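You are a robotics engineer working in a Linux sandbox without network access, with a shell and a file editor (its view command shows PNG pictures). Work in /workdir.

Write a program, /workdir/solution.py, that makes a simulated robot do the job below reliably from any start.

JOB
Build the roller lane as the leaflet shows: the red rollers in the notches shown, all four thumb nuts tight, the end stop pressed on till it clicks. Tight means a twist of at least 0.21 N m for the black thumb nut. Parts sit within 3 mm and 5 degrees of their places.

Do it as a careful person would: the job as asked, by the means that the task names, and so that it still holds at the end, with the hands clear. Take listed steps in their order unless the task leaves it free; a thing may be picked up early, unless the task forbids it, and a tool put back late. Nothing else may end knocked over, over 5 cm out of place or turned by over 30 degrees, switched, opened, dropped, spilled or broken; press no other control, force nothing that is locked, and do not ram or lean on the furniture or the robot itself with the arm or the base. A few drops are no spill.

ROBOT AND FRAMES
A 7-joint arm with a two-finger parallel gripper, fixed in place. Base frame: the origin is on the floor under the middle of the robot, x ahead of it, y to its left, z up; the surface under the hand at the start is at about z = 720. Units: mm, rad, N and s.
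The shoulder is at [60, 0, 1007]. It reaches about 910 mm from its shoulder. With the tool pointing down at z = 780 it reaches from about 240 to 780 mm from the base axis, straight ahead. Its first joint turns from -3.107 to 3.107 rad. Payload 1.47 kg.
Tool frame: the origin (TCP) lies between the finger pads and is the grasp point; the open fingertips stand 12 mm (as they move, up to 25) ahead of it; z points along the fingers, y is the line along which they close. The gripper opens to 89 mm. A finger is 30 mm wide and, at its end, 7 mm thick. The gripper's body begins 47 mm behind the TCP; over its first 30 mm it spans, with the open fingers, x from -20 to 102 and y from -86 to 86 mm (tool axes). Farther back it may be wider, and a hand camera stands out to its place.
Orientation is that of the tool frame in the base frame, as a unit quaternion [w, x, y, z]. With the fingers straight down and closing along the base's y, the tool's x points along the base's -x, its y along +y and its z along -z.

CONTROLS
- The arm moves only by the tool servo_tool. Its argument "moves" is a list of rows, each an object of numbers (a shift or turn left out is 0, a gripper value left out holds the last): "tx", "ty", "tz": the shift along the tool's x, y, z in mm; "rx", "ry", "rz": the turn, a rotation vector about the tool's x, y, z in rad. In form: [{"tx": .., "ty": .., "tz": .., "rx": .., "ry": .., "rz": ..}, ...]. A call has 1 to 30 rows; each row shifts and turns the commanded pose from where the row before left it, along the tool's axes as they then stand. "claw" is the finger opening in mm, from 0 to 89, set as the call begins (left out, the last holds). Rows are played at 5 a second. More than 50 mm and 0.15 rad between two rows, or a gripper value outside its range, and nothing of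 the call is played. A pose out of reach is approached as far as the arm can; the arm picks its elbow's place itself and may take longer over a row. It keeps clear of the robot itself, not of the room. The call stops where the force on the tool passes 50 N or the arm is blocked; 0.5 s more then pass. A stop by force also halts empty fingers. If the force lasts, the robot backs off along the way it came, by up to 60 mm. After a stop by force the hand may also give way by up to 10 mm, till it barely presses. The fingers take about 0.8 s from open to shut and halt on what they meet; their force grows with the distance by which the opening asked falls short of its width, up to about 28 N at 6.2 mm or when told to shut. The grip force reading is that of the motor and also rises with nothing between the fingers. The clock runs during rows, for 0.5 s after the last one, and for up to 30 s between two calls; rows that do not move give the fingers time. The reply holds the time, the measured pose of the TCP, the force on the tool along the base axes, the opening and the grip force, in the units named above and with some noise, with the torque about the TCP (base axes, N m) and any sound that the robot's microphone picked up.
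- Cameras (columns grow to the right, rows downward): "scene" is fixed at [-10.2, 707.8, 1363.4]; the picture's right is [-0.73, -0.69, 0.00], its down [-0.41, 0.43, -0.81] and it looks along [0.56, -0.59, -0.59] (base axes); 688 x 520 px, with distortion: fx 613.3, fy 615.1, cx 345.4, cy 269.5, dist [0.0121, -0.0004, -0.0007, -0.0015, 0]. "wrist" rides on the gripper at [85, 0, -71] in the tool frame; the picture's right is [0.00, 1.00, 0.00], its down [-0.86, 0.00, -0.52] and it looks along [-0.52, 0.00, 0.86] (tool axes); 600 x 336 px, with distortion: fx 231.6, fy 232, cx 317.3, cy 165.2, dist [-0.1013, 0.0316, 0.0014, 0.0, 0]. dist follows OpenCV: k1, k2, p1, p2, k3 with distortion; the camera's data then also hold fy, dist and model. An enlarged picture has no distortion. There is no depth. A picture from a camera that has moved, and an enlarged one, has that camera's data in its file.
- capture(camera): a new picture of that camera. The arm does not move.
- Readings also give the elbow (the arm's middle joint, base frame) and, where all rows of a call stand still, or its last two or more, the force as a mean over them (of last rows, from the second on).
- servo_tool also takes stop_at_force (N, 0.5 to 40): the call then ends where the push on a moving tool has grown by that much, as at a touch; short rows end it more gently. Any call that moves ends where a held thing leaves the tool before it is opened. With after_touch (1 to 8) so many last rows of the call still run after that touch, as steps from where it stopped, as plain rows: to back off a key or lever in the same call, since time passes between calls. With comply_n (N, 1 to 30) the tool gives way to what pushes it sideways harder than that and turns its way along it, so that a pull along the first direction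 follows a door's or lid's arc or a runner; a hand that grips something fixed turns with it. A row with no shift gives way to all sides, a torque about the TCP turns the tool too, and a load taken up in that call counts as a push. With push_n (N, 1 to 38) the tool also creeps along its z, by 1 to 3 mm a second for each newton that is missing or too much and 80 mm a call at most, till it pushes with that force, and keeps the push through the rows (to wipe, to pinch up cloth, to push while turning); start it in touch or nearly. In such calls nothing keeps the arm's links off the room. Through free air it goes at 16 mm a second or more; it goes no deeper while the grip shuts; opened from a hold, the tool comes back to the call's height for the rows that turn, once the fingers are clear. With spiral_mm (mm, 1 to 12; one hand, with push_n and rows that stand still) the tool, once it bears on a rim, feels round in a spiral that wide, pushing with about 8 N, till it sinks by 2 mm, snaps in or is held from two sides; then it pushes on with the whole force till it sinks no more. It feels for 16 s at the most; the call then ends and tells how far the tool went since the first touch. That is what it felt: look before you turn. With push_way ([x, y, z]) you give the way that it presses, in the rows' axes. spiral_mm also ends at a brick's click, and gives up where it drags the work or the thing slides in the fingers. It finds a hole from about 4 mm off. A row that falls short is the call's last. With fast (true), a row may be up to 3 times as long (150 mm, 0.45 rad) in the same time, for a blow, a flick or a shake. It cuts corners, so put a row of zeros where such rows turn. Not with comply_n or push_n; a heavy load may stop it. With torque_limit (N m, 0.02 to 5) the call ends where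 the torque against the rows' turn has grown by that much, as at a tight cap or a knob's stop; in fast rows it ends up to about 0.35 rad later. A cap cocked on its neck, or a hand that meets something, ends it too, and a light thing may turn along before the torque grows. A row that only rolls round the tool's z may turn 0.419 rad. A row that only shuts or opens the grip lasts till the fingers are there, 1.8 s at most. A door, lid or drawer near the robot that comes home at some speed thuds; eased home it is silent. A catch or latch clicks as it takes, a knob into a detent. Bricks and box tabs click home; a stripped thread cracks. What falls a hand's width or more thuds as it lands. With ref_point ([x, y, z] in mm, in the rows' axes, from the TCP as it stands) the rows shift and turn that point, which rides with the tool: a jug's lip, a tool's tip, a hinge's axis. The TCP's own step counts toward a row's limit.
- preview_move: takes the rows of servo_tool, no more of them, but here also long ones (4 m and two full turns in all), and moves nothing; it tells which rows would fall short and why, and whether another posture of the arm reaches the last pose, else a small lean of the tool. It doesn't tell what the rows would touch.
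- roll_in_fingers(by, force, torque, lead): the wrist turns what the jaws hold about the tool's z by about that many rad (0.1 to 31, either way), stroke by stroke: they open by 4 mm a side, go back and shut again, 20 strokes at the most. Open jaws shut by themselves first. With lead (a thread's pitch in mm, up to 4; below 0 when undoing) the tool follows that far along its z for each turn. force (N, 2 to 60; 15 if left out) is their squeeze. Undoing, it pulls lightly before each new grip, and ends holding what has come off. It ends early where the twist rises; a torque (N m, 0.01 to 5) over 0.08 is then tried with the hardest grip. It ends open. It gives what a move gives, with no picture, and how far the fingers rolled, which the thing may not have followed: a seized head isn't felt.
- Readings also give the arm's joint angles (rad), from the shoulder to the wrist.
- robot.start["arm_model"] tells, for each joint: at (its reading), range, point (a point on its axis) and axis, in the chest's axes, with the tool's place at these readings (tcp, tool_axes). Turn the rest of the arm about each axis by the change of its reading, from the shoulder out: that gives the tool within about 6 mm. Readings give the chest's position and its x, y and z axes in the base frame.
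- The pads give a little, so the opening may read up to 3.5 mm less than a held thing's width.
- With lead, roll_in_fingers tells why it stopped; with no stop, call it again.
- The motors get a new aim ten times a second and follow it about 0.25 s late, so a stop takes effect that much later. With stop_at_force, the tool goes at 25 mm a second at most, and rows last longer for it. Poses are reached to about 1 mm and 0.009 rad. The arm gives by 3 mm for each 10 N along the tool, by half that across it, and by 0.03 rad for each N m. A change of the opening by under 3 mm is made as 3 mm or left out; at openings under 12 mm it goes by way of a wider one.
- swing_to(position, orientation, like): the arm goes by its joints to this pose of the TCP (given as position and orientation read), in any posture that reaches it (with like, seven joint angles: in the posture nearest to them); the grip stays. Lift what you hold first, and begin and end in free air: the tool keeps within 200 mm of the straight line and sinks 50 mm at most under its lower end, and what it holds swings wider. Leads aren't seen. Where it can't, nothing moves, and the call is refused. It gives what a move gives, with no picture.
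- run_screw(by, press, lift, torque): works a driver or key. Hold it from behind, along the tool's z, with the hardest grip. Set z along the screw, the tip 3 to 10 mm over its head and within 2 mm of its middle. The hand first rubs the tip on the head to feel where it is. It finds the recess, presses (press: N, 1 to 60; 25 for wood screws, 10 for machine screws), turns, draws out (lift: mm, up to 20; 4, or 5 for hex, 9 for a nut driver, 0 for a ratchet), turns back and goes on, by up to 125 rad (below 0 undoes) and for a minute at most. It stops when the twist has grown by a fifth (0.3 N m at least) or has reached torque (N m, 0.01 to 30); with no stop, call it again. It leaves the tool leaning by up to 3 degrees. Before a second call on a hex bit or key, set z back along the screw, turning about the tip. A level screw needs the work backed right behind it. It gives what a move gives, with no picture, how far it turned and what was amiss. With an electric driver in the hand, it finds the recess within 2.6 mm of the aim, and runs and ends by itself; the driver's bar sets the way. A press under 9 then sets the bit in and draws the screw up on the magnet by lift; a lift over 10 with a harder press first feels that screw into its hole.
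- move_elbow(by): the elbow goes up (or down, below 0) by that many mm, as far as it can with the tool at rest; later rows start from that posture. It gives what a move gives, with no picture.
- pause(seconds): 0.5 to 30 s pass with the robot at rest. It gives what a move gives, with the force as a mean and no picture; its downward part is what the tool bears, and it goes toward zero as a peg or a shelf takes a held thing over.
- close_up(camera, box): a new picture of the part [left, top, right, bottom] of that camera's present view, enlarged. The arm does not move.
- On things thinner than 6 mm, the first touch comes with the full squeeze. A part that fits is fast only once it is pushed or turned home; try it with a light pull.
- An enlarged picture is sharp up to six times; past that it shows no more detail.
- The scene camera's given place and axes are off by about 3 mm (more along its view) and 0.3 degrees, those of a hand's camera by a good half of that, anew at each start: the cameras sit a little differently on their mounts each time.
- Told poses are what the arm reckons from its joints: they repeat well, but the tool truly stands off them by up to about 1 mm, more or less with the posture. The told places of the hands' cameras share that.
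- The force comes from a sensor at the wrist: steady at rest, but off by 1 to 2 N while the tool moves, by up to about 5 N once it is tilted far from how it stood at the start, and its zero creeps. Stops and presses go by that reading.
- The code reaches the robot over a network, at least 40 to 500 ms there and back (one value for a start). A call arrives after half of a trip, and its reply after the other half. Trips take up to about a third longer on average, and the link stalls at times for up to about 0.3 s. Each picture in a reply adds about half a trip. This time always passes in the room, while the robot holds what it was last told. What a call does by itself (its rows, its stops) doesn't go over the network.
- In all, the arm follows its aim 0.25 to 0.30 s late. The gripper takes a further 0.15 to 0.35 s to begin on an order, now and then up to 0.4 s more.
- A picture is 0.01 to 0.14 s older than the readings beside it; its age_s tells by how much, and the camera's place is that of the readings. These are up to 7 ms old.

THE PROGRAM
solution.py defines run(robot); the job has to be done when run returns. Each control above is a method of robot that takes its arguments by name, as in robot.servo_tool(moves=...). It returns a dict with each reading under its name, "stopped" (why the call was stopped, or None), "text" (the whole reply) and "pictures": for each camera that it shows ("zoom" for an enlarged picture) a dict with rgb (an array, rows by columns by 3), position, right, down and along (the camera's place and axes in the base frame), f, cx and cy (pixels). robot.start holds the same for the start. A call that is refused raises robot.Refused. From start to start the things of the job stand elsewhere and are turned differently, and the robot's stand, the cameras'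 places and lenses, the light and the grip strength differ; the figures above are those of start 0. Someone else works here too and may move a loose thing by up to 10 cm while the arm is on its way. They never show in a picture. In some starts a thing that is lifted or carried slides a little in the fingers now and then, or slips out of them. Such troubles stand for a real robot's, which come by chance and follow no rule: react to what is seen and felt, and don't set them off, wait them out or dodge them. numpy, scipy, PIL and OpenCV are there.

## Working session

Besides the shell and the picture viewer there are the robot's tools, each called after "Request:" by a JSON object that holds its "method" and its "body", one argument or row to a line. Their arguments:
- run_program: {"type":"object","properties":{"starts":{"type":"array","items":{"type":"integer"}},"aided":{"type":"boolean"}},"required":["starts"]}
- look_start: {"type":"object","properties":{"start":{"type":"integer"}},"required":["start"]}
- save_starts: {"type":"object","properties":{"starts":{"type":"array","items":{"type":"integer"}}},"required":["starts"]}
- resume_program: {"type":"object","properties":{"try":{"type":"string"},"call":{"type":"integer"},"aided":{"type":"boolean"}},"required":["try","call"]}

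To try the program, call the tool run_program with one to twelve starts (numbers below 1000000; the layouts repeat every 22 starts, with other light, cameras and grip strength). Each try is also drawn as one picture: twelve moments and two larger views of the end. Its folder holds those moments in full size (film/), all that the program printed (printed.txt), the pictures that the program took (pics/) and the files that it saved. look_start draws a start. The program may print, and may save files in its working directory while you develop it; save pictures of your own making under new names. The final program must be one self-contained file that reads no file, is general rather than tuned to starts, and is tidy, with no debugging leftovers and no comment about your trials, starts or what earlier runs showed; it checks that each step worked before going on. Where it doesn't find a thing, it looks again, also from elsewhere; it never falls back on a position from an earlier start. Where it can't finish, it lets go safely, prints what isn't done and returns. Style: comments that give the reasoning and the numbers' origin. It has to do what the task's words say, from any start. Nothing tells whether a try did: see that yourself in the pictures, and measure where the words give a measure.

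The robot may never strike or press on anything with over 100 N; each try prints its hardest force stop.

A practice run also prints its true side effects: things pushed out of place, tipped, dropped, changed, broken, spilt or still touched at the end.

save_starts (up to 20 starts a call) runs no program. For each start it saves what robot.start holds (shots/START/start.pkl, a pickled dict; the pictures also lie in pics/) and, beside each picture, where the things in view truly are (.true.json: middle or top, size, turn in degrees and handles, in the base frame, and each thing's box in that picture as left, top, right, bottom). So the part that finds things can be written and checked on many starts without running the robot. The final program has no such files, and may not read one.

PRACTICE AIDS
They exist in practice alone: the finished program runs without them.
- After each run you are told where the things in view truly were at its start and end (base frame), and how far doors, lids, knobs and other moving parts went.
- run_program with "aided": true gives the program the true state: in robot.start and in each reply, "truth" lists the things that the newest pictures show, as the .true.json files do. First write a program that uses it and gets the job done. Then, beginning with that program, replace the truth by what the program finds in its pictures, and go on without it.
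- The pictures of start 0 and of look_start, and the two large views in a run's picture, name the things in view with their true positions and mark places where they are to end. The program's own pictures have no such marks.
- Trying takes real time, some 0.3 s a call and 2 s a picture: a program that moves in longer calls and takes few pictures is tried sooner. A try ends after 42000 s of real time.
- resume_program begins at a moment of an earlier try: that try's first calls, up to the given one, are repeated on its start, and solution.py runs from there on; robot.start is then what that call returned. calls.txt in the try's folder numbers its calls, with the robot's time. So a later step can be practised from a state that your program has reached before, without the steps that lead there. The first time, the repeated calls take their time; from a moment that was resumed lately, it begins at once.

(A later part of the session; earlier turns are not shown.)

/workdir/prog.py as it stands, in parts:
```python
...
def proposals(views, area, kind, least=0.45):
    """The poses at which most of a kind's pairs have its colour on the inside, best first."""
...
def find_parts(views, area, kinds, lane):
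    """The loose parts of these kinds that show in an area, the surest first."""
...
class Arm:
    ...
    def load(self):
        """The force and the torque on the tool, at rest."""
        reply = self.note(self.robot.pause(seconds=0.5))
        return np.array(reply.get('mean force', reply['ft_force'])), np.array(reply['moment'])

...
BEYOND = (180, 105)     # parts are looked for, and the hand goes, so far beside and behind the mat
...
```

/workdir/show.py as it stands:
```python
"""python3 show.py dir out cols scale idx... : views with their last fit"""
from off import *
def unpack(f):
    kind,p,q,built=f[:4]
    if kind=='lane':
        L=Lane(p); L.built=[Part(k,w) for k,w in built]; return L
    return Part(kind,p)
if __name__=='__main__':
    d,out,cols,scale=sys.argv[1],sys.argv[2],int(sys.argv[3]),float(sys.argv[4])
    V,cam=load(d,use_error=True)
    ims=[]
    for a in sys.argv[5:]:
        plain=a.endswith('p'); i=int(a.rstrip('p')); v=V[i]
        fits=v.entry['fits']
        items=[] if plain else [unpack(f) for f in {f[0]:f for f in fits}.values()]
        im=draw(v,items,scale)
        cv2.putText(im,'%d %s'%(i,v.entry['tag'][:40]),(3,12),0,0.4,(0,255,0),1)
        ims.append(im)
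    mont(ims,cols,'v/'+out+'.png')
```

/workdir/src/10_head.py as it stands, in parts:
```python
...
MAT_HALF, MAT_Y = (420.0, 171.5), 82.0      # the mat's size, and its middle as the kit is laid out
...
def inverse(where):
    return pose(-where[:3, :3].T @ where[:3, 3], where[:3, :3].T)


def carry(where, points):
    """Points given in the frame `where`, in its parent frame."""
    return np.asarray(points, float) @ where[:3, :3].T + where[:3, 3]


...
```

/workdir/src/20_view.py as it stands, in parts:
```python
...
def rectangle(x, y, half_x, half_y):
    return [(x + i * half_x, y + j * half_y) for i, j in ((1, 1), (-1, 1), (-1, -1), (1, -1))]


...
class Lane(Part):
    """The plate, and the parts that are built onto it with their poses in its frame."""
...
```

```bash
cd /workdir && grep -h "fit inspect white" runs/020_start*/trace.txt | awk '{ for(i=1;i<=NF;i++) if($i=="q") print $(i+1), $0}' | sort -n | head -2 | cut -c1-200; cat > t21.py <<'EOF'
from off import *
from show import unpack
import re
for s in (0,5):
    d='runs/020_start%d'%s
    V,cam=load(d,use_error=True)
    idx=[i for i,v in enumerate(V) if v.entry['tag'].startswith('overlook')]
    st=pickle.load(open(d+'/states.pkl','rb')); k=sorted(st)[0]
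    lp=np.array(st[k]['d']['lane']['d']['pose']['__arr']); lane=Lane(lp); mp=np.array(st[k]['d']['mat']['d']['pose']['__arr'])
    cam_err=V[idx[-1]].camera.error
    print(s,'lane',lp[:3,3],idx)
    for g in range(0,min(len(idx),18),6):
        vs=[V[i] for i in idx[g:g+6]]
        for v in vs: v.camera.error=cam_err
        corners = carry(mp, np.c_[rectangle(0, 0, *np.add(MAT_HALF, BEYOND)), np.zeros(4)])
        area=np.c_[corners.min(axis=0), corners.max(axis=0)][:2]
        P=proposals(vs,area,'white',0.3)
        print(' n',len(P),[(j,carry(inverse(lp),p[:3,3])[:2].round().tolist()) for j,p in enumerate(P) if carry(inverse(lp),p[:3,3])[1]>235])
        print('  @.45',len(proposals(vs,area,'white')))
        print('  ',[(carry(inverse(lp),p.middle).round().tolist(),round(p.quality,2)) for p in find_parts(vs,area,['white'],lane)])
EOF
python3 t21.py
```

```text
0.59  499.5   750   fit inspect white views [94, 95] q 0.59 [0.7 0.5] moved [0.36 1.98 0.45] [ -1.3 -40.3 -49.4]
0.76  643.9   970   fit inspect white views [130, 131] q 0.76 [0.72 0.8 ] moved [-0.67 -1.72  0.02] [ -0.  -67.9 -23.7]
0 lane [574.66  19.6  732.38] [1, 2, 3, 4, 5, 6, 124, 125, 126, 127, 128, 129, 162, 163, 164, 165, 166, 167, 221, 222, 223, 224, 225, 226, 280, 281, 282, 283, 284, 285]
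 n 754 [(35, [-153.0, 257.0]), (36, [282.0, 278.0]), (40, [-198.0, 257.0]), (41, [-135.0, 257.0]), (46, [237.0, 278.0]), (48, [-240.0, 257.0]), (49, [-180.0, 257.0]), (50, [-135.0, 296.0]), (54, [-276.0, 260.0]), (56, [225.0, 272.0]), (65, [9.0, 284.0]), (68, [24.0, 284.0]), (70, [-333.0, 266.0]), (82, [-360.0, 269.0]), (83, [-345.0, 269.0]), (90, [-261.0, 260.0]), (95, [-90.0, 257.0]), (96, [-375.0, 266.0]), (98, [-102.0, 296.0]), (100, [-387.0, 269.0]), (108, [-282.0, 236.0]), (111, [-408.0, 272.0]), (113, [153.0, 245.0]), (119, [192.0, 287.0]), (124, [-309.0, 266.0]), (125, [165.0, 251.0]), (127, [-69.0, 287.0]), (131, [192.0, 275.0]), (132, [-66.0, 257.0]), (137, [-48.0, 287.0]), (140, [264.0, 251.0]), (142, [-360.0, 248.0]), (147, [-48.0, 257.0]), (155, [-387.0, 248.0]), (162, [-33.0, 287.0]), (164, [-237.0, 296.0]), (165, [-285.0, 284.0]), (170, [123.0, 290.0]), (178, [111.0, 302.0]), (180, [-426.0, 248.0]), (183, [81.0, 302.0]), (202, [150.0, 272.0]), (203, [108.0, 287.0]), (210, [177.0, 275.0]), (219, [87.0, 284.0]), (225, [312.0, 263.0]), (235, [135.0, 284.0]), (244, [-153.0, 293.0]), (248, [579.0, 272.0]), (250, [576.0, 257.0]), (257, [-303.0, 236.0]), (259, [579.0, 245.0]), (260, [72.0, 281.0]), (267, [63.0, 257.0]), (269, [411.0, 266.0]), (272, [300.0, 248.0]), (276, [9.0, 269.0]), (278, [87.0, 266.0]), (279, [168.0, 293.0]), (282, [48.0, 254.0]), (285, [-129.0, 314.0]), (291, [-96.0, 272.0]), (294, [93.0, 305.0]), (296, [-255.0, 239.0]), (297, [-435.0, 269.0]), (299, [-483.0, 275.0]), (307, [93.0, 254.0]), (308, [-447.0, 266.0]), (311, [564.0, 275.0]), (313, [-21.0, 272.0]), (315, [-471.0, 275.0]), (318, [399.0, 266.0]), (319, [216.0, 251.0]), (326, [495.0, 272.0]), (328, [204.0, 245.0]), (329, [-438.0, 248.0]), (335, [48.0, 269.0]), (337, [-36.0, 269.0]), (346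, [-369.0, 305.0]), (361, [375.0, 242.0]), (366, [-309.0, 299.0]), (368, [384.0, 260.0]), (370, [519.0, 269.0]), (371, [-204.0, 278.0]), (388, [-357.0, 287.0]), (399, [348.0, 290.0]), (402, [-216.0, 296.0]), (406, [-186.0, 239.0]), (409, [-423.0, 323.0]), (413, [-57.0, 272.0]), (415, [-522.0, 302.0]), (418, [315.0, 284.0]), (424, [-492.0, 323.0]), (429, [531.0, 245.0]), (430, [-159.0, 239.0]), (431, [366.0, 290.0]), (433, [-474.0, 335.0]), (436, [552.0, 257.0]), (439, [255.0, 299.0]), (447, [-372.0, 290.0]), (448, [459.0, 269.0]), (454, [21.0, 254.0]), (457, [-111.0, 320.0]), (459, [549.0, 275.0]), (462, [-201.0, 239.0]), (463, [-261.0, 293.0]), (464, [-387.0, 311.0]), (470, [111.0, 320.0]), (473, [234.0, 311.0]), (475, [-243.0, 281.0]), (477, [237.0, 251.0]), (480, [-402.0, 299.0]), (482, [-507.0, 275.0]), (487, [-201.0, 296.0]), (489, [-9.0, 239.0]), (490, [417.0, 248.0]), (494, [-231.0, 278.0]), (503, [-531.0, 278.0]), (520, [438.0, 257.0]), (521, [-519.0, 275.0]), (522, [33.0, 332.0]), (529, [-234.0, 332.0]), (530, [471.0, 269.0]), (554, [-63.0, 326.0]), (558, [-129.0, 239.0]), (562, [-540.0, 254.0]), (566, [-552.0, 266.0]), (567, [-144.0, 239.0]), (568, [-504.0, 296.0]), (572, [-555.0, 329.0]), (573, [315.0, 305.0]), (578, [-84.0, 332.0]), (581, [552.0, 290.0]), (589, [-54.0, 341.0]), (597, [540.0, 293.0]), (606, [207.0, 308.0]), (607, [483.0, 242.0]), (628, [-546.0, 293.0]), (634, [-549.0, 314.0]), (640, [414.0, 290.0]), (641, [-573.0, 278.0]), (650, [441.0, 293.0]), (651, [-174.0, 317.0]), (653, [-504.0, 239.0]), (657, [399.0, 287.0]), (658, [-192.0, 323.0]), (659, [540.0, 320.0]), (662, [-438.0, 296.0]), (666, [306.0, 323.0]), (671, [-261.0, 332.0]), (684, [-384.0, 341.0]), (687, [-372.0, 341.0]), (692, [270.0, 341.0]), (696, [-261.0, 344.0]), (697, [345.0, 326.0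]), (700, [486.0, 299.0]), (704, [-210.0, 344.0]), (718, [426.0, 332.0]), (726, [468.0, 320.0]), (732, [33.0, 359.0]), (736, [381.0, 320.0]), (747, [393.0, 332.0])]
  @.45 591
   [([341.0, 10.0, 3.0], 0.85), ([-340.0, 10.0, 4.0], 0.82), ([-376.0, 166.0, 7.0], 0.73), ([-339.0, 217.0, 6.0], 0.73), ([341.0, 217.0, 6.0], 0.73), ([-339.0, 112.0, 7.0], 0.73), ([340.0, 112.0, 7.0], 0.72), ([-158.0, 117.0, 6.0], 0.64), ([162.0, 117.0, 8.0], 0.58), ([0.0, 116.0, 4.0], 0.54), ([-37.0, 158.0, 2.0], 0.54), ([165.0, 158.0, 3.0], 0.52), ([-158.0, 155.0, 5.0], 0.49)]
 n 725 [(21, [282.0, 275.0]), (33, [-153.0, 257.0]), (36, [-201.0, 257.0]), (45, [9.0, 284.0]), (47, [-135.0, 257.0]), (48, [240.0, 272.0]), (50, [-231.0, 257.0]), (51, [-276.0, 260.0]), (59, [-288.0, 263.0]), (62, [-183.0, 257.0]), (64, [-261.0, 260.0]), (66, [-117.0, 257.0]), (74, [183.0, 275.0]), (76, [213.0, 275.0]), (83, [-336.0, 266.0]), (88, [-90.0, 257.0]), (91, [-309.0, 266.0]), (94, [-30.0, 287.0]), (96, [-354.0, 266.0]), (97, [27.0, 284.0]), (102, [-51.0, 287.0]), (104, [-138.0, 299.0]), (105, [-81.0, 290.0]), (106, [153.0, 245.0]), (107, [-69.0, 257.0]), (108, [168.0, 248.0]), (114, [-126.0, 293.0]), (118, [-66.0, 287.0]), (119, [387.0, 239.0]), (134, [315.0, 260.0]), (136, [-399.0, 272.0]), (137, [-387.0, 266.0]), (140, [72.0, 287.0]), (152, [153.0, 278.0]), (153, [165.0, 272.0]), (156, [54.0, 284.0]), (166, [579.0, 254.0]), (169, [315.0, 281.0]), (170, [123.0, 284.0]), (174, [9.0, 269.0]), (177, [-87.0, 272.0]), (179, [105.0, 284.0]), (182, [96.0, 254.0]), (183, [81.0, 302.0]), (184, [348.0, 242.0]), (187, [165.0, 290.0]), (188, [51.0, 257.0]), (189, [-459.0, 275.0]), (190, [87.0, 266.0]), (195, [90.0, 284.0]), (196, [63.0, 257.0]), (197, [-306.0, 299.0]), (204, [-153.0, 299.0]), (205, [330.0, 284.0]), (206,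 [-426.0, 269.0]), (207, [-534.0, 275.0]), (208, [-21.0, 272.0]), (210, [-285.0, 281.0]), (212, [-33.0, 272.0]), (213, [-492.0, 323.0]), (214, [-507.0, 275.0]), (221, [498.0, 272.0]), (223, [216.0, 251.0]), (224, [-426.0, 326.0]), (225, [-216.0, 293.0]), (227, [-483.0, 278.0]), (229, [255.0, 302.0]), (230, [270.0, 299.0]), (231, [-453.0, 239.0]), (234, [-414.0, 320.0]), (236, [54.0, 269.0]), (237, [348.0, 263.0]), (238, [93.0, 308.0]), (239, [-54.0, 272.0]), (241, [570.0, 284.0]), (243, [-348.0, 290.0]), (249, [-261.0, 299.0]), (256, [-273.0, 302.0]), (258, [30.0, 302.0]), (260, [-366.0, 287.0]), (262, [561.0, 248.0]), (269, [234.0, 311.0]), (270, [399.0, 266.0]), (285, [-363.0, 305.0]), (291, [-384.0, 299.0]), (295, [528.0, 269.0]), (302, [201.0, 245.0]), (306, [243.0, 251.0]), (309, [453.0, 278.0]), (314, [543.0, 272.0]), (315, [-183.0, 239.0]), (317, [-48.0, 308.0]), (318, [-168.0, 239.0]), (321, [378.0, 278.0]), (324, [-246.0, 290.0]), (328, [-96.0, 239.0]), (333, [36.0, 326.0]), (337, [432.0, 257.0]), (339, [45.0, 236.0]), (344, [528.0, 254.0]), (348, [-24.0, 236.0]), (349, [-540.0, 251.0]), (354, [348.0, 293.0]), (357, [-507.0, 308.0]), (363, [-138.0, 239.0]), (367, [-417.0, 299.0]), (372, [-198.0, 239.0]), (381, [33.0, 341.0]), (388, [192.0, 302.0]), (396, [-519.0, 302.0]), (402, [465.0, 236.0]), (403, [-54.0, 329.0]), (406, [474.0, 266.0]), (407, [-54.0, 341.0]), (408, [537.0, 317.0]), (418, [-81.0, 338.0]), (428, [-516.0, 251.0]), (429, [552.0, 293.0]), (432, [-498.0, 236.0]), (434, [-564.0, 275.0]), (440, [-207.0, 275.0]), (447, [-585.0, 248.0]), (451, [-360.0, 326.0]), (461, [-183.0, 281.0]), (466, [-234.0, 332.0]), (483, [-195.0, 281.0]), (486, [-174.0, 293.0]), (493, [-333.0, 314.0]), (499, [-189.0, 296.0]), (500, [501.0, 254.0]), (507, [-321.0, 236.0]), (511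, [318.0, 305.0]), (517, [513.0, 317.0]), (537, [-558.0, 332.0]), (542, [-204.0, 326.0]), (545, [453.0, 299.0]), (554, [378.0, 305.0]), (562, [-549.0, 320.0]), (569, [-270.0, 344.0]), (571, [-546.0, 335.0]), (579, [432.0, 299.0]), (593, [354.0, 320.0]), (595, [276.0, 329.0]), (598, [498.0, 311.0]), (604, [504.0, 299.0]), (613, [-528.0, 323.0]), (617, [129.0, 338.0]), (626, [-285.0, 344.0]), (649, [420.0, 320.0]), (651, [474.0, 299.0]), (661, [-162.0, 317.0]), (663, [408.0, 320.0]), (664, [471.0, 317.0]), (669, [-567.0, 314.0]), (690, [432.0, 329.0]), (701, [33.0, 359.0]), (711, [-57.0, 359.0]), (720, [168.0, 332.0]), (721, [156.0, 329.0])]
  @.45 429
   [([96.0, -4.0, 22.0], 0.74), ([56.0, -3.0, 29.0], 0.72), ([-55.0, 0.0, 27.0], 0.7), ([172.0, -4.0, 22.0], 0.69), ([-167.0, -77.0, 11.0], 0.67), ([-94.0, -1.0, 22.0], 0.67), ([-16.0, 0.0, 17.0], 0.65), ([119.0, -75.0, 28.0], 0.62), ([281.0, 278.0, 2.0], 0.57), ([-132.0, -21.0, 20.0], 0.55), ([1.0, 75.0, 30.0], 0.55), ([2.0, -76.0, 27.0], 0.51), ([-166.0, 68.0, 10.0], 0.45), ([-157.0, 258.0, -1.0], 0.42)]
 n 714 [(27, [-153.0, 257.0]), (42, [9.0, 284.0]), (44, [-231.0, 257.0]), (50, [-129.0, 257.0]), (55, [-192.0, 257.0]), (60, [-285.0, 260.0]), (67, [-111.0, 257.0]), (68, [-84.0, 257.0]), (70, [-336.0, 266.0]), (76, [24.0, 284.0]), (77, [213.0, 269.0]), (91, [-309.0, 266.0]), (92, [-261.0, 260.0]), (95, [-51.0, 287.0]), (98, [-30.0, 287.0]), (100, [-66.0, 287.0]), (102, [-354.0, 269.0]), (107, [-399.0, 269.0]), (111, [-369.0, 269.0]), (112, [-69.0, 257.0]), (115, [-381.0, 269.0]), (117, [45.0, 284.0]), (118, [-138.0, 296.0]), (120, [345.0, 254.0]), (122, [-81.0, 290.0]), (135, [234.0, 266.0]), (136, [-51.0, 257.0]), (140, [126.0, 287.0]), (143, [72.0, 287.0]), (144, [84.0, 281.0]), (145, [-123.0, 293.0]), (152, [-87.0, 272.0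]), (156, [264.0, 266.0]), (159, [-420.0, 272.0]), (162, [-282.0, 290.0]), (167, [165.0, 272.0]), (168, [579.0, 257.0]), (170, [177.0, 275.0]), (176, [579.0, 245.0]), (179, [387.0, 242.0]), (180, [249.0, 260.0]), (183, [105.0, 284.0]), (189, [-414.0, 320.0]), (191, [498.0, 269.0]), (193, [-54.0, 272.0]), (199, [348.0, 266.0]), (203, [78.0, 302.0]), (204, [-462.0, 281.0]), (205, [312.0, 257.0]), (209, [-315.0, 299.0]), (213, [-444.0, 278.0]), (216, [282.0, 266.0]), (217, [435.0, 257.0]), (218, [93.0, 305.0]), (219, [579.0, 293.0]), (220, [297.0, 260.0]), (222, [-216.0, 293.0]), (225, [-135.0, 275.0]), (226, [-12.0, 242.0]), (227, [-369.0, 290.0]), (228, [-489.0, 281.0]), (230, [162.0, 257.0]), (239, [-24.0, 272.0]), (241, [24.0, 239.0]), (250, [90.0, 257.0]), (252, [126.0, 302.0]), (253, [-540.0, 257.0]), (258, [-369.0, 305.0]), (262, [-15.0, 254.0]), (264, [-399.0, 317.0]), (266, [-468.0, 332.0]), (270, [-459.0, 248.0]), (273, [-333.0, 299.0]), (276, [387.0, 260.0]), (287, [150.0, 236.0]), (289, [528.0, 248.0]), (290, [-510.0, 278.0]), (291, [195.0, 305.0]), (297, [6.0, 269.0]), (303, [534.0, 269.0]), (312, [246.0, 302.0]), (316, [-534.0, 275.0]), (318, [150.0, 251.0]), (321, [411.0, 257.0]), (322, [36.0, 326.0]), (326, [549.0, 281.0]), (333, [-231.0, 332.0]), (335, [192.0, 236.0]), (343, [-405.0, 299.0]), (349, [-63.0, 311.0]), (353, [-243.0, 281.0]), (359, [483.0, 269.0]), (364, [465.0, 239.0]), (367, [57.0, 242.0]), (368, [21.0, 257.0]), (379, [-54.0, 332.0]), (383, [-444.0, 332.0]), (384, [426.0, 290.0]), (394, [-366.0, 329.0]), (395, [435.0, 242.0]), (396, [42.0, 254.0]), (400, [-546.0, 287.0]), (401, [-507.0, 308.0]), (404, [330.0, 281.0]), (406, [453.0, 269.0]), (407, [477.0, 299.0]), (409, [372.0, 287.0]), (410, [-552.0, 275.0]), (411, [-84.0, 332.0]), (418, [390.0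, 293.0]), (425, [414.0, 281.0]), (426, [-495.0, 257.0]), (437, [-297.0, 320.0]), (438, [339.0, 293.0]), (444, [288.0, 299.0]), (448, [504.0, 251.0]), (455, [318.0, 302.0]), (462, [-549.0, 329.0]), (470, [357.0, 290.0]), (474, [300.0, 299.0]), (479, [-207.0, 314.0]), (481, [525.0, 299.0]), (482, [-114.0, 320.0]), (504, [-369.0, 239.0]), (512, [-507.0, 245.0]), (524, [537.0, 317.0]), (533, [-435.0, 299.0]), (537, [-339.0, 323.0]), (540, [-189.0, 302.0]), (542, [-285.0, 329.0]), (544, [-549.0, 314.0]), (548, [495.0, 299.0]), (557, [-267.0, 326.0]), (559, [-324.0, 323.0]), (560, [525.0, 323.0]), (583, [-528.0, 323.0]), (605, [399.0, 344.0]), (609, [297.0, 323.0]), (620, [453.0, 299.0]), (621, [261.0, 335.0]), (629, [129.0, 335.0]), (635, [477.0, 320.0]), (657, [450.0, 314.0]), (658, [279.0, 329.0]), (669, [423.0, 320.0]), (677, [-591.0, 269.0]), (684, [528.0, 338.0]), (689, [357.0, 347.0]), (695, [432.0, 341.0]), (698, [549.0, 344.0]), (699, [366.0, 320.0]), (706, [-57.0, 359.0]), (707, [339.0, 326.0]), (710, [369.0, 341.0]), (711, [303.0, 341.0])]
  @.45 430
   [([-171.0, -5.0, 21.0], 0.77), ([96.0, -3.0, 23.0], 0.75), ([172.0, -4.0, 23.0], 0.72), ([-54.0, -0.0, 26.0], 0.7), ([-16.0, 0.0, 16.0], 0.67), ([128.0, -77.0, 13.0], 0.67), ([61.0, 1.0, 11.0], 0.65), ([-92.0, -1.0, 26.0], 0.62), ([1.0, -76.0, 27.0], 0.52), ([-127.0, -20.0, 31.0], 0.52), ([141.0, 75.0, 29.0], 0.5)]
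5 lane [ 623.66 -130.82  730.66] [1, 2, 3, 4, 5, 6, 25, 26, 27, 28, 29, 30, 110, 111, 112, 113, 114, 115, 121, 122, 123, 124, 125, 126, 132, 133, 134, 135, 136, 137, 143, 144, 145, 146, 147, 148, 154, 155, 156, 157, 158, 159]
 n 731 [(19, [364.0, 269.0]), (23, [-380.0, 241.0]), (46, [277.0, 275.0]), (62, [118.0, 269.0]), (66, [235.0, 275.0]), (78, [304.0, 275.0]), (85, [391.0, 243.0]), (90, [253.0, 275.0]), (95, [85.0, 269.0]), (101, [166.0, 266.0]), (108, [337.0, 284.0]), (110, [205.0, 278.0]), (111, [181.0, 269.0]), (115, [13.0, 269.0]), (116, [-335.0, 250.0]), (124, [193.0, 281.0]), (125, [70.0, 269.0]), (127, [-356.0, 241.0]), (129, [250.0, 263.0]), (131, [-2.0, 269.0]), (132, [-119.0, 269.0]), (136, [-101.0, 266.0]), (140, [49.0, 272.0]), (141, [-203.0, 266.0]), (142, [406.0, 270.0]), (157, [-404.0, 256.0]), (158, [-26.0, 269.0]), (159, [-188.0, 266.0]), (160, [352.0, 239.0]), (165, [-140.0, 269.0]), (169, [328.0, 260.0]), (171, [-173.0, 275.0]), (176, [499.0, 270.0]), (184, [-155.0, 269.0]), (186, [-74.0, 269.0]), (200, [265.0, 311.0]), (201, [91.0, 293.0]), (203, [151.0, 290.0]), (204, [-287.0, 250.0]), (212, [244.0, 248.0]), (213, [160.0, 248.0]), (214, [100.0, 305.0]), (217, [40.0, 308.0]), (221, [184.0, 248.0]), (222, [-62.0, 266.0]), (231, [328.0, 299.0]), (234, [-461.0, 259.0]), (238, [364.0, 251.0]), (239, [-65.0, 299.0]), (246, [-149.0, 293.0]), (251, [373.0, 239.0]), (255, [-47.0, 266.0]), (257, [58.0, 248.0]), (260, [196.0, 248.0]), (263, [-5.0, 248.0]), (268, [124.0, 248.0]), (272, [37.0, 248.0]), (277, [106.0, 248.0]), (278, [-134.0, 248.0]), (280, [292.0, 260.0]), (282, [580.0, 246.0]), (283, [-434.0, 253.0]), (284, [-122.0, 248.0]), (287, [-401.0, 271.0]), (294, [94.0, 248.0]), (296, [295.0, 239.0]), (298, [-446.0, 271.0]), (301, [-23.0, 248.0]), (305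, [-530.0, 268.0]), (306, [-446.0, 250.0]), (312, [-248.0, 260.0]), (316, [577.0, 264.0]), (317, [-359.0, 298.0]), (319, [-242.0, 272.0]), (330, [-416.0, 316.0]), (341, [-479.0, 319.0]), (345, [-425.0, 274.0]), (348, [313.0, 317.0]), (356, [-203.0, 305.0]), (358, [-125.0, 305.0]), (360, [-113.0, 293.0]), (362, [-41.0, 248.0]), (364, [436.0, 270.0]), (366, [-14.0, 305.0]), (385, [-23.0, 293.0]), (392, [433.0, 258.0]), (394, [532.0, 246.0]), (399, [-374.0, 304.0]), (405, [-554.0, 235.0]), (406, [-362.0, 280.0]), (409, [-95.0, 293.0]), (410, [-86.0, 248.0]), (428, [-215.0, 287.0]), (466, [-548.0, 268.0]), (473, [-509.0, 271.0]), (478, [-542.0, 247.0]), (481, [-497.0, 268.0]), (482, [526.0, 273.0]), (497, [-278.0, 235.0]), (506, [-536.0, 286.0]), (508, [-314.0, 286.0]), (511, [577.0, 294.0]), (517, [-239.0, 239.0]), (528, [-356.0, 316.0]), (530, [547.0, 264.0]), (535, [475.0, 264.0]), (552, [-164.0, 239.0]), (564, [-533.0, 322.0]), (571, [370.0, 314.0]), (573, [-194.0, 329.0]), (574, [-260.0, 241.0]), (578, [517.0, 249.0]), (587, [-107.0, 323.0]), (601, [304.0, 338.0]), (605, [460.0, 249.0]), (625, [-503.0, 244.0]), (628, [37.0, 359.0]), (636, [259.0, 359.0]), (637, [-515.0, 310.0]), (640, [-506.0, 298.0]), (643, [-38.0, 320.0]), (654, [526.0, 300.0]), (657, [-257.0, 310.0]), (664, [-581.0, 265.0]), (670, [-125.0, 344.0]), (678, [502.0, 300.0]), (685, [37.0, 338.0]), (686, [475.0, 303.0]), (687, [451.0, 309.0]), (704, [529.0, 321.0]), (707, [124.0, 347.0]), (709, [502.0, 333.0]), (710, [16.0, 332.0]), (712, [-2.0, 344.0]), (715, [499.0, 321.0]), (721, [-455.0, 358.0]), (724, [-173.0, 356.0]), (728, [73.0, 329.0]), (729, [-155.0, 350.0]), (730, [535.0, 345.0])]
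  @.45 547
   [([341.0, 9.0, 5.0], 0.8), ([-339.0, 164.0, 6.0], 0.76), ([341.0, 164.0, 6.0], 0.76), ([341.0, 112.0, 7.0], 0.75), ([-339.0, 112.0, 7.0], 0.73), ([163.0, 158.0, 6.0], 0.68), ([-390.0, -62.0, 3.0], 0.66), ([-159.0, 117.0, 9.0], 0.61), ([40.0, 117.0, 8.0], 0.58), ([39.0, 158.0, 4.0], 0.57), ([362.0, 272.0, 7.0], 0.55), ([-159.0, 158.0, 8.0], 0.54), ([-43.0, 113.0, 8.0], 0.44), ([-41.0, 152.0, 9.0], 0.44), ([161.0, 109.0, 8.0], 0.44), ([-376.0, 239.0, 8.0], 0.43)]
 n 750 [(14, [361.0, 269.0]), (15, [-374.0, 241.0]), (50, [280.0, 275.0]), (61, [148.0, 269.0]), (62, [235.0, 278.0]), (69, [124.0, 272.0]), (72, [304.0, 275.0]), (73, [388.0, 240.0]), (76, [19.0, 272.0]), (79, [85.0, 275.0]), (82, [181.0, 269.0]), (87, [169.0, 266.0]), (96, [-338.0, 247.0]), (99, [1.0, 269.0]), (100, [211.0, 269.0]), (101, [-353.0, 241.0]), (110, [337.0, 275.0]), (115, [145.0, 293.0]), (132, [-26.0, 269.0]), (136, [253.0, 278.0]), (138, [-416.0, 256.0]), (144, [-110.0, 266.0]), (147, [-134.0, 269.0]), (150, [307.0, 299.0]), (158, [-428.0, 253.0]), (159, [-194.0, 269.0]), (162, [-173.0, 275.0]), (164, [349.0, 239.0]), (165, [-152.0, 269.0]), (175, [265.0, 311.0]), (197, [169.0, 248.0]), (202, [184.0, 248.0]), (204, [-41.0, 266.0]), (206, [406.0, 273.0]), (207, [-71.0, 269.0]), (209, [499.0, 270.0]), (219, [580.0, 264.0]), (223, [16.0, 248.0]), (227, [157.0, 248.0]), (228, [58.0, 248.0]), (230, [-452.0, 271.0]), (235, [-65.0, 296.0]), (236, [-419.0, 241.0]), (241, [118.0, 248.0]), (242, [-17.0, 248.0]), (243, [373.0, 239.0]), (247, [196.0, 248.0]), (248, [-47.0, 284.0]), (250, [331.0, 248.0]), (252, [82.0, 248.0]), (261, [241.0, 248.0]), (263, [34.0, 248.0]), (267, [-287.0, 250.0]), (270, [-128.0, 248.0]), (272, [142.0, 248.0]), (275, [130.0, 248.0]), (277, [-455.0, 256.0]), (278, [316.0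, 317.0]), (298, [-242.0, 275.0]), (299, [-230.0, 260.0]), (307, [580.0, 252.0]), (308, [43.0, 299.0]), (309, [256.0, 245.0]), (313, [-419.0, 319.0]), (319, [-149.0, 293.0]), (322, [-434.0, 238.0]), (324, [103.0, 305.0]), (327, [-308.0, 250.0]), (328, [13.0, 293.0]), (354, [-488.0, 271.0]), (363, [-536.0, 325.0]), (368, [-359.0, 298.0]), (373, [-98.0, 290.0]), (378, [292.0, 239.0]), (385, [427.0, 288.0]), (387, [-473.0, 319.0]), (406, [-50.0, 248.0]), (413, [-542.0, 259.0]), (415, [-11.0, 296.0]), (416, [-83.0, 287.0]), (421, [430.0, 270.0]), (426, [433.0, 258.0]), (440, [454.0, 267.0]), (442, [529.0, 270.0]), (448, [-86.0, 248.0]), (449, [-338.0, 265.0]), (458, [-542.0, 280.0]), (480, [-122.0, 290.0]), (482, [-494.0, 286.0]), (499, [-389.0, 289.0]), (503, [-452.0, 325.0]), (510, [496.0, 300.0]), (518, [-206.0, 299.0]), (532, [-278.0, 235.0]), (537, [535.0, 300.0]), (539, [-317.0, 283.0]), (553, [-203.0, 311.0]), (562, [-239.0, 239.0]), (569, [445.0, 288.0]), (572, [-194.0, 326.0]), (580, [-410.0, 289.0]), (584, [457.0, 237.0]), (585, [466.0, 249.0]), (586, [-164.0, 239.0]), (603, [529.0, 246.0]), (610, [-251.0, 296.0]), (613, [307.0, 338.0]), (622, [-41.0, 320.0]), (629, [-122.0, 323.0]), (643, [-581.0, 253.0]), (675, [-167.0, 326.0]), (689, [-290.0, 292.0]), (690, [-578.0, 280.0]), (695, [262.0, 356.0]), (697, [-404.0, 343.0]), (701, [-419.0, 343.0]), (702, [-35.0, 335.0]), (704, [-386.0, 331.0]), (707, [-233.0, 344.0]), (711, [565.0, 306.0]), (712, [421.0, 324.0]), (713, [577.0, 315.0]), (720, [328.0, 341.0]), (723, [-128.0, 344.0]), (725, [223.0, 314.0]), (728, [-245.0, 344.0]), (730, [-329.0, 313.0]), (734, [34.0, 356.0]), (737, [127.0, 350.0]), (741, [502.0, 336.0]), (744, [-347.0, 343.0]), (746, [-326.0, 343.0]), (747, [-206.0, 353.0]), (748, [-272.0, 343.0]), (749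, [-299.0, 343.0])]
  @.45 583
   [([342.0, 9.0, 5.0], 0.82), ([341.0, 164.0, 6.0], 0.78), ([-339.0, 112.0, 6.0], 0.75), ([341.0, 112.0, 7.0], 0.75), ([-339.0, 164.0, 6.0], 0.73), ([-390.0, -62.0, 4.0], 0.62), ([39.0, 158.0, 1.0], 0.59), ([162.0, 158.0, 6.0], 0.56), ([361.0, 273.0, 6.0], 0.55), ([470.0, -160.0, 6.0], 0.54), ([-371.0, 238.0, 10.0], 0.53), ([-159.0, 158.0, 8.0], 0.48), ([183.0, -29.0, 55.0], 0.47), ([-167.0, -16.0, 13.0], 0.45), ([39.0, -26.0, 13.0], 0.45), ([-59.0, 157.0, 1.0], 0.43)]
 n 738 [(12, [361.0, 269.0]), (14, [-380.0, 241.0]), (59, [277.0, 275.0]), (63, [232.0, 272.0]), (64, [121.0, 269.0]), (79, [88.0, 269.0]), (80, [-356.0, 244.0]), (81, [103.0, 272.0]), (82, [391.0, 243.0]), (84, [145.0, 275.0]), (87, [13.0, 269.0]), (90, [310.0, 275.0]), (94, [-98.0, 266.0]), (99, [166.0, 266.0]), (100, [253.0, 275.0]), (103, [151.0, 290.0]), (108, [55.0, 269.0]), (113, [-182.0, 263.0]), (115, [34.0, 269.0]), (117, [-137.0, 269.0]), (120, [337.0, 260.0]), (122, [-335.0, 250.0]), (123, [-41.0, 266.0]), (128, [-116.0, 269.0]), (133, [-65.0, 299.0]), (134, [349.0, 239.0]), (136, [334.0, 290.0]), (139, [193.0, 269.0]), (147, [82.0, 290.0]), (150, [-23.0, 266.0]), (151, [-155.0, 269.0]), (157, [-434.0, 253.0]), (159, [-407.0, 256.0]), (163, [187.0, 284.0]), (164, [499.0, 270.0]), (165, [100.0, 299.0]), (168, [265.0, 311.0]), (170, [-437.0, 271.0]), (171, [406.0, 273.0]), (172, [-11.0, 248.0]), (173, [580.0, 249.0]), (175, [-308.0, 250.0]), (177, [181.0, 248.0]), (181, [-404.0, 244.0]), (186, [-287.0, 253.0]), (187, [196.0, 248.0]), (188, [-467.0, 268.0]), (189, [-410.0, 316.0]), (192, [16.0, 248.0]), (193, [82.0, 248.0]), (196, [40.0, 248.0]), (197, [-449.0, 259.0]), (198, [-137.0, 287.0]), (199, [373.0, 239.0]), (200, [106.0, 248.0]), (201, [127.0, 248.0]), (204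, [316.0, 317.0]), (205, [238.0, 245.0]), (208, [43.0, 302.0]), (210, [154.0, 248.0]), (211, [52.0, 248.0]), (216, [-122.0, 248.0]), (220, [-29.0, 248.0]), (225, [-110.0, 248.0]), (226, [-359.0, 298.0]), (228, [220.0, 248.0]), (238, [-137.0, 248.0]), (243, [-50.0, 284.0]), (244, [-242.0, 275.0]), (245, [-539.0, 247.0]), (246, [-227.0, 263.0]), (248, [-110.0, 290.0]), (252, [-44.0, 248.0]), (255, [439.0, 249.0]), (256, [418.0, 273.0]), (257, [-473.0, 319.0]), (260, [7.0, 290.0]), (269, [526.0, 270.0]), (278, [-83.0, 248.0]), (290, [-536.0, 283.0]), (296, [-374.0, 301.0]), (307, [-539.0, 268.0]), (332, [-332.0, 280.0]), (350, [-488.0, 283.0]), (355, [-452.0, 322.0]), (360, [-251.0, 293.0]), (365, [-395.0, 286.0]), (370, [-218.0, 290.0]), (373, [-194.0, 302.0]), (374, [547.0, 270.0]), (376, [-530.0, 325.0]), (379, [550.0, 249.0]), (383, [478.0, 264.0]), (390, [-509.0, 262.0]), (393, [268.0, 236.0]), (405, [-281.0, 235.0]), (407, [-320.0, 283.0]), (409, [451.0, 270.0]), (411, [-416.0, 289.0]), (421, [415.0, 294.0]), (430, [535.0, 300.0]), (442, [-239.0, 239.0]), (444, [562.0, 249.0]), (449, [-194.0, 326.0]), (450, [-332.0, 298.0]), (457, [-503.0, 298.0]), (469, [307.0, 338.0]), (471, [-575.0, 274.0]), (479, [-563.0, 280.0]), (483, [-119.0, 323.0]), (485, [496.0, 243.0]), (488, [-581.0, 250.0]), (494, [493.0, 291.0]), (500, [-455.0, 289.0]), (504, [469.0, 249.0]), (518, [-176.0, 317.0]), (522, [-107.0, 329.0]), (524, [-491.0, 238.0]), (525, [-251.0, 239.0]), (535, [-263.0, 238.0]), (539, [469.0, 282.0]), (557, [565.0, 294.0]), (611, [535.0, 333.0]), (613, [-290.0, 292.0]), (643, [472.0, 303.0]), (646, [265.0, 359.0]), (655, [-38.0, 335.0]), (676, [496.0, 315.0]), (683, [-377.0, 331.0]), (686, [124.0, 356.0]), (690, [37.0, 359.0]), (696, [226.0, 314.0]), (709, [409.0, 321.0]),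 (712, [304.0, 359.0]), (713, [562.0, 324.0]), (717, [469.0, 336.0]), (718, [577.0, 327.0]), (720, [502.0, 336.0]), (721, [-245.0, 320.0]), (726, [451.0, 321.0]), (728, [-569.0, 313.0]), (731, [202.0, 341.0]), (735, [-137.0, 344.0]), (737, [-227.0, 344.0])]
  @.45 456
   [([-55.0, -0.0, 20.0], 0.73), ([95.0, -5.0, 28.0], 0.71), ([173.0, -0.0, 20.0], 0.69), ([-17.0, -0.0, 19.0], 0.67), ([-390.0, -62.0, 3.0], 0.64), ([362.0, 273.0, 7.0], 0.62), ([58.0, -3.0, 29.0], 0.61), ([-148.0, -77.0, 44.0], 0.59), ([-158.0, 70.0, 12.0], 0.56), ([42.0, -70.0, 14.0], 0.54), ([-34.0, -73.0, 29.0], 0.52), ([37.0, 70.0, 14.0], 0.48), ([-375.0, 240.0, 10.0], 0.45), ([163.0, 66.0, 15.0], 0.44)]
```

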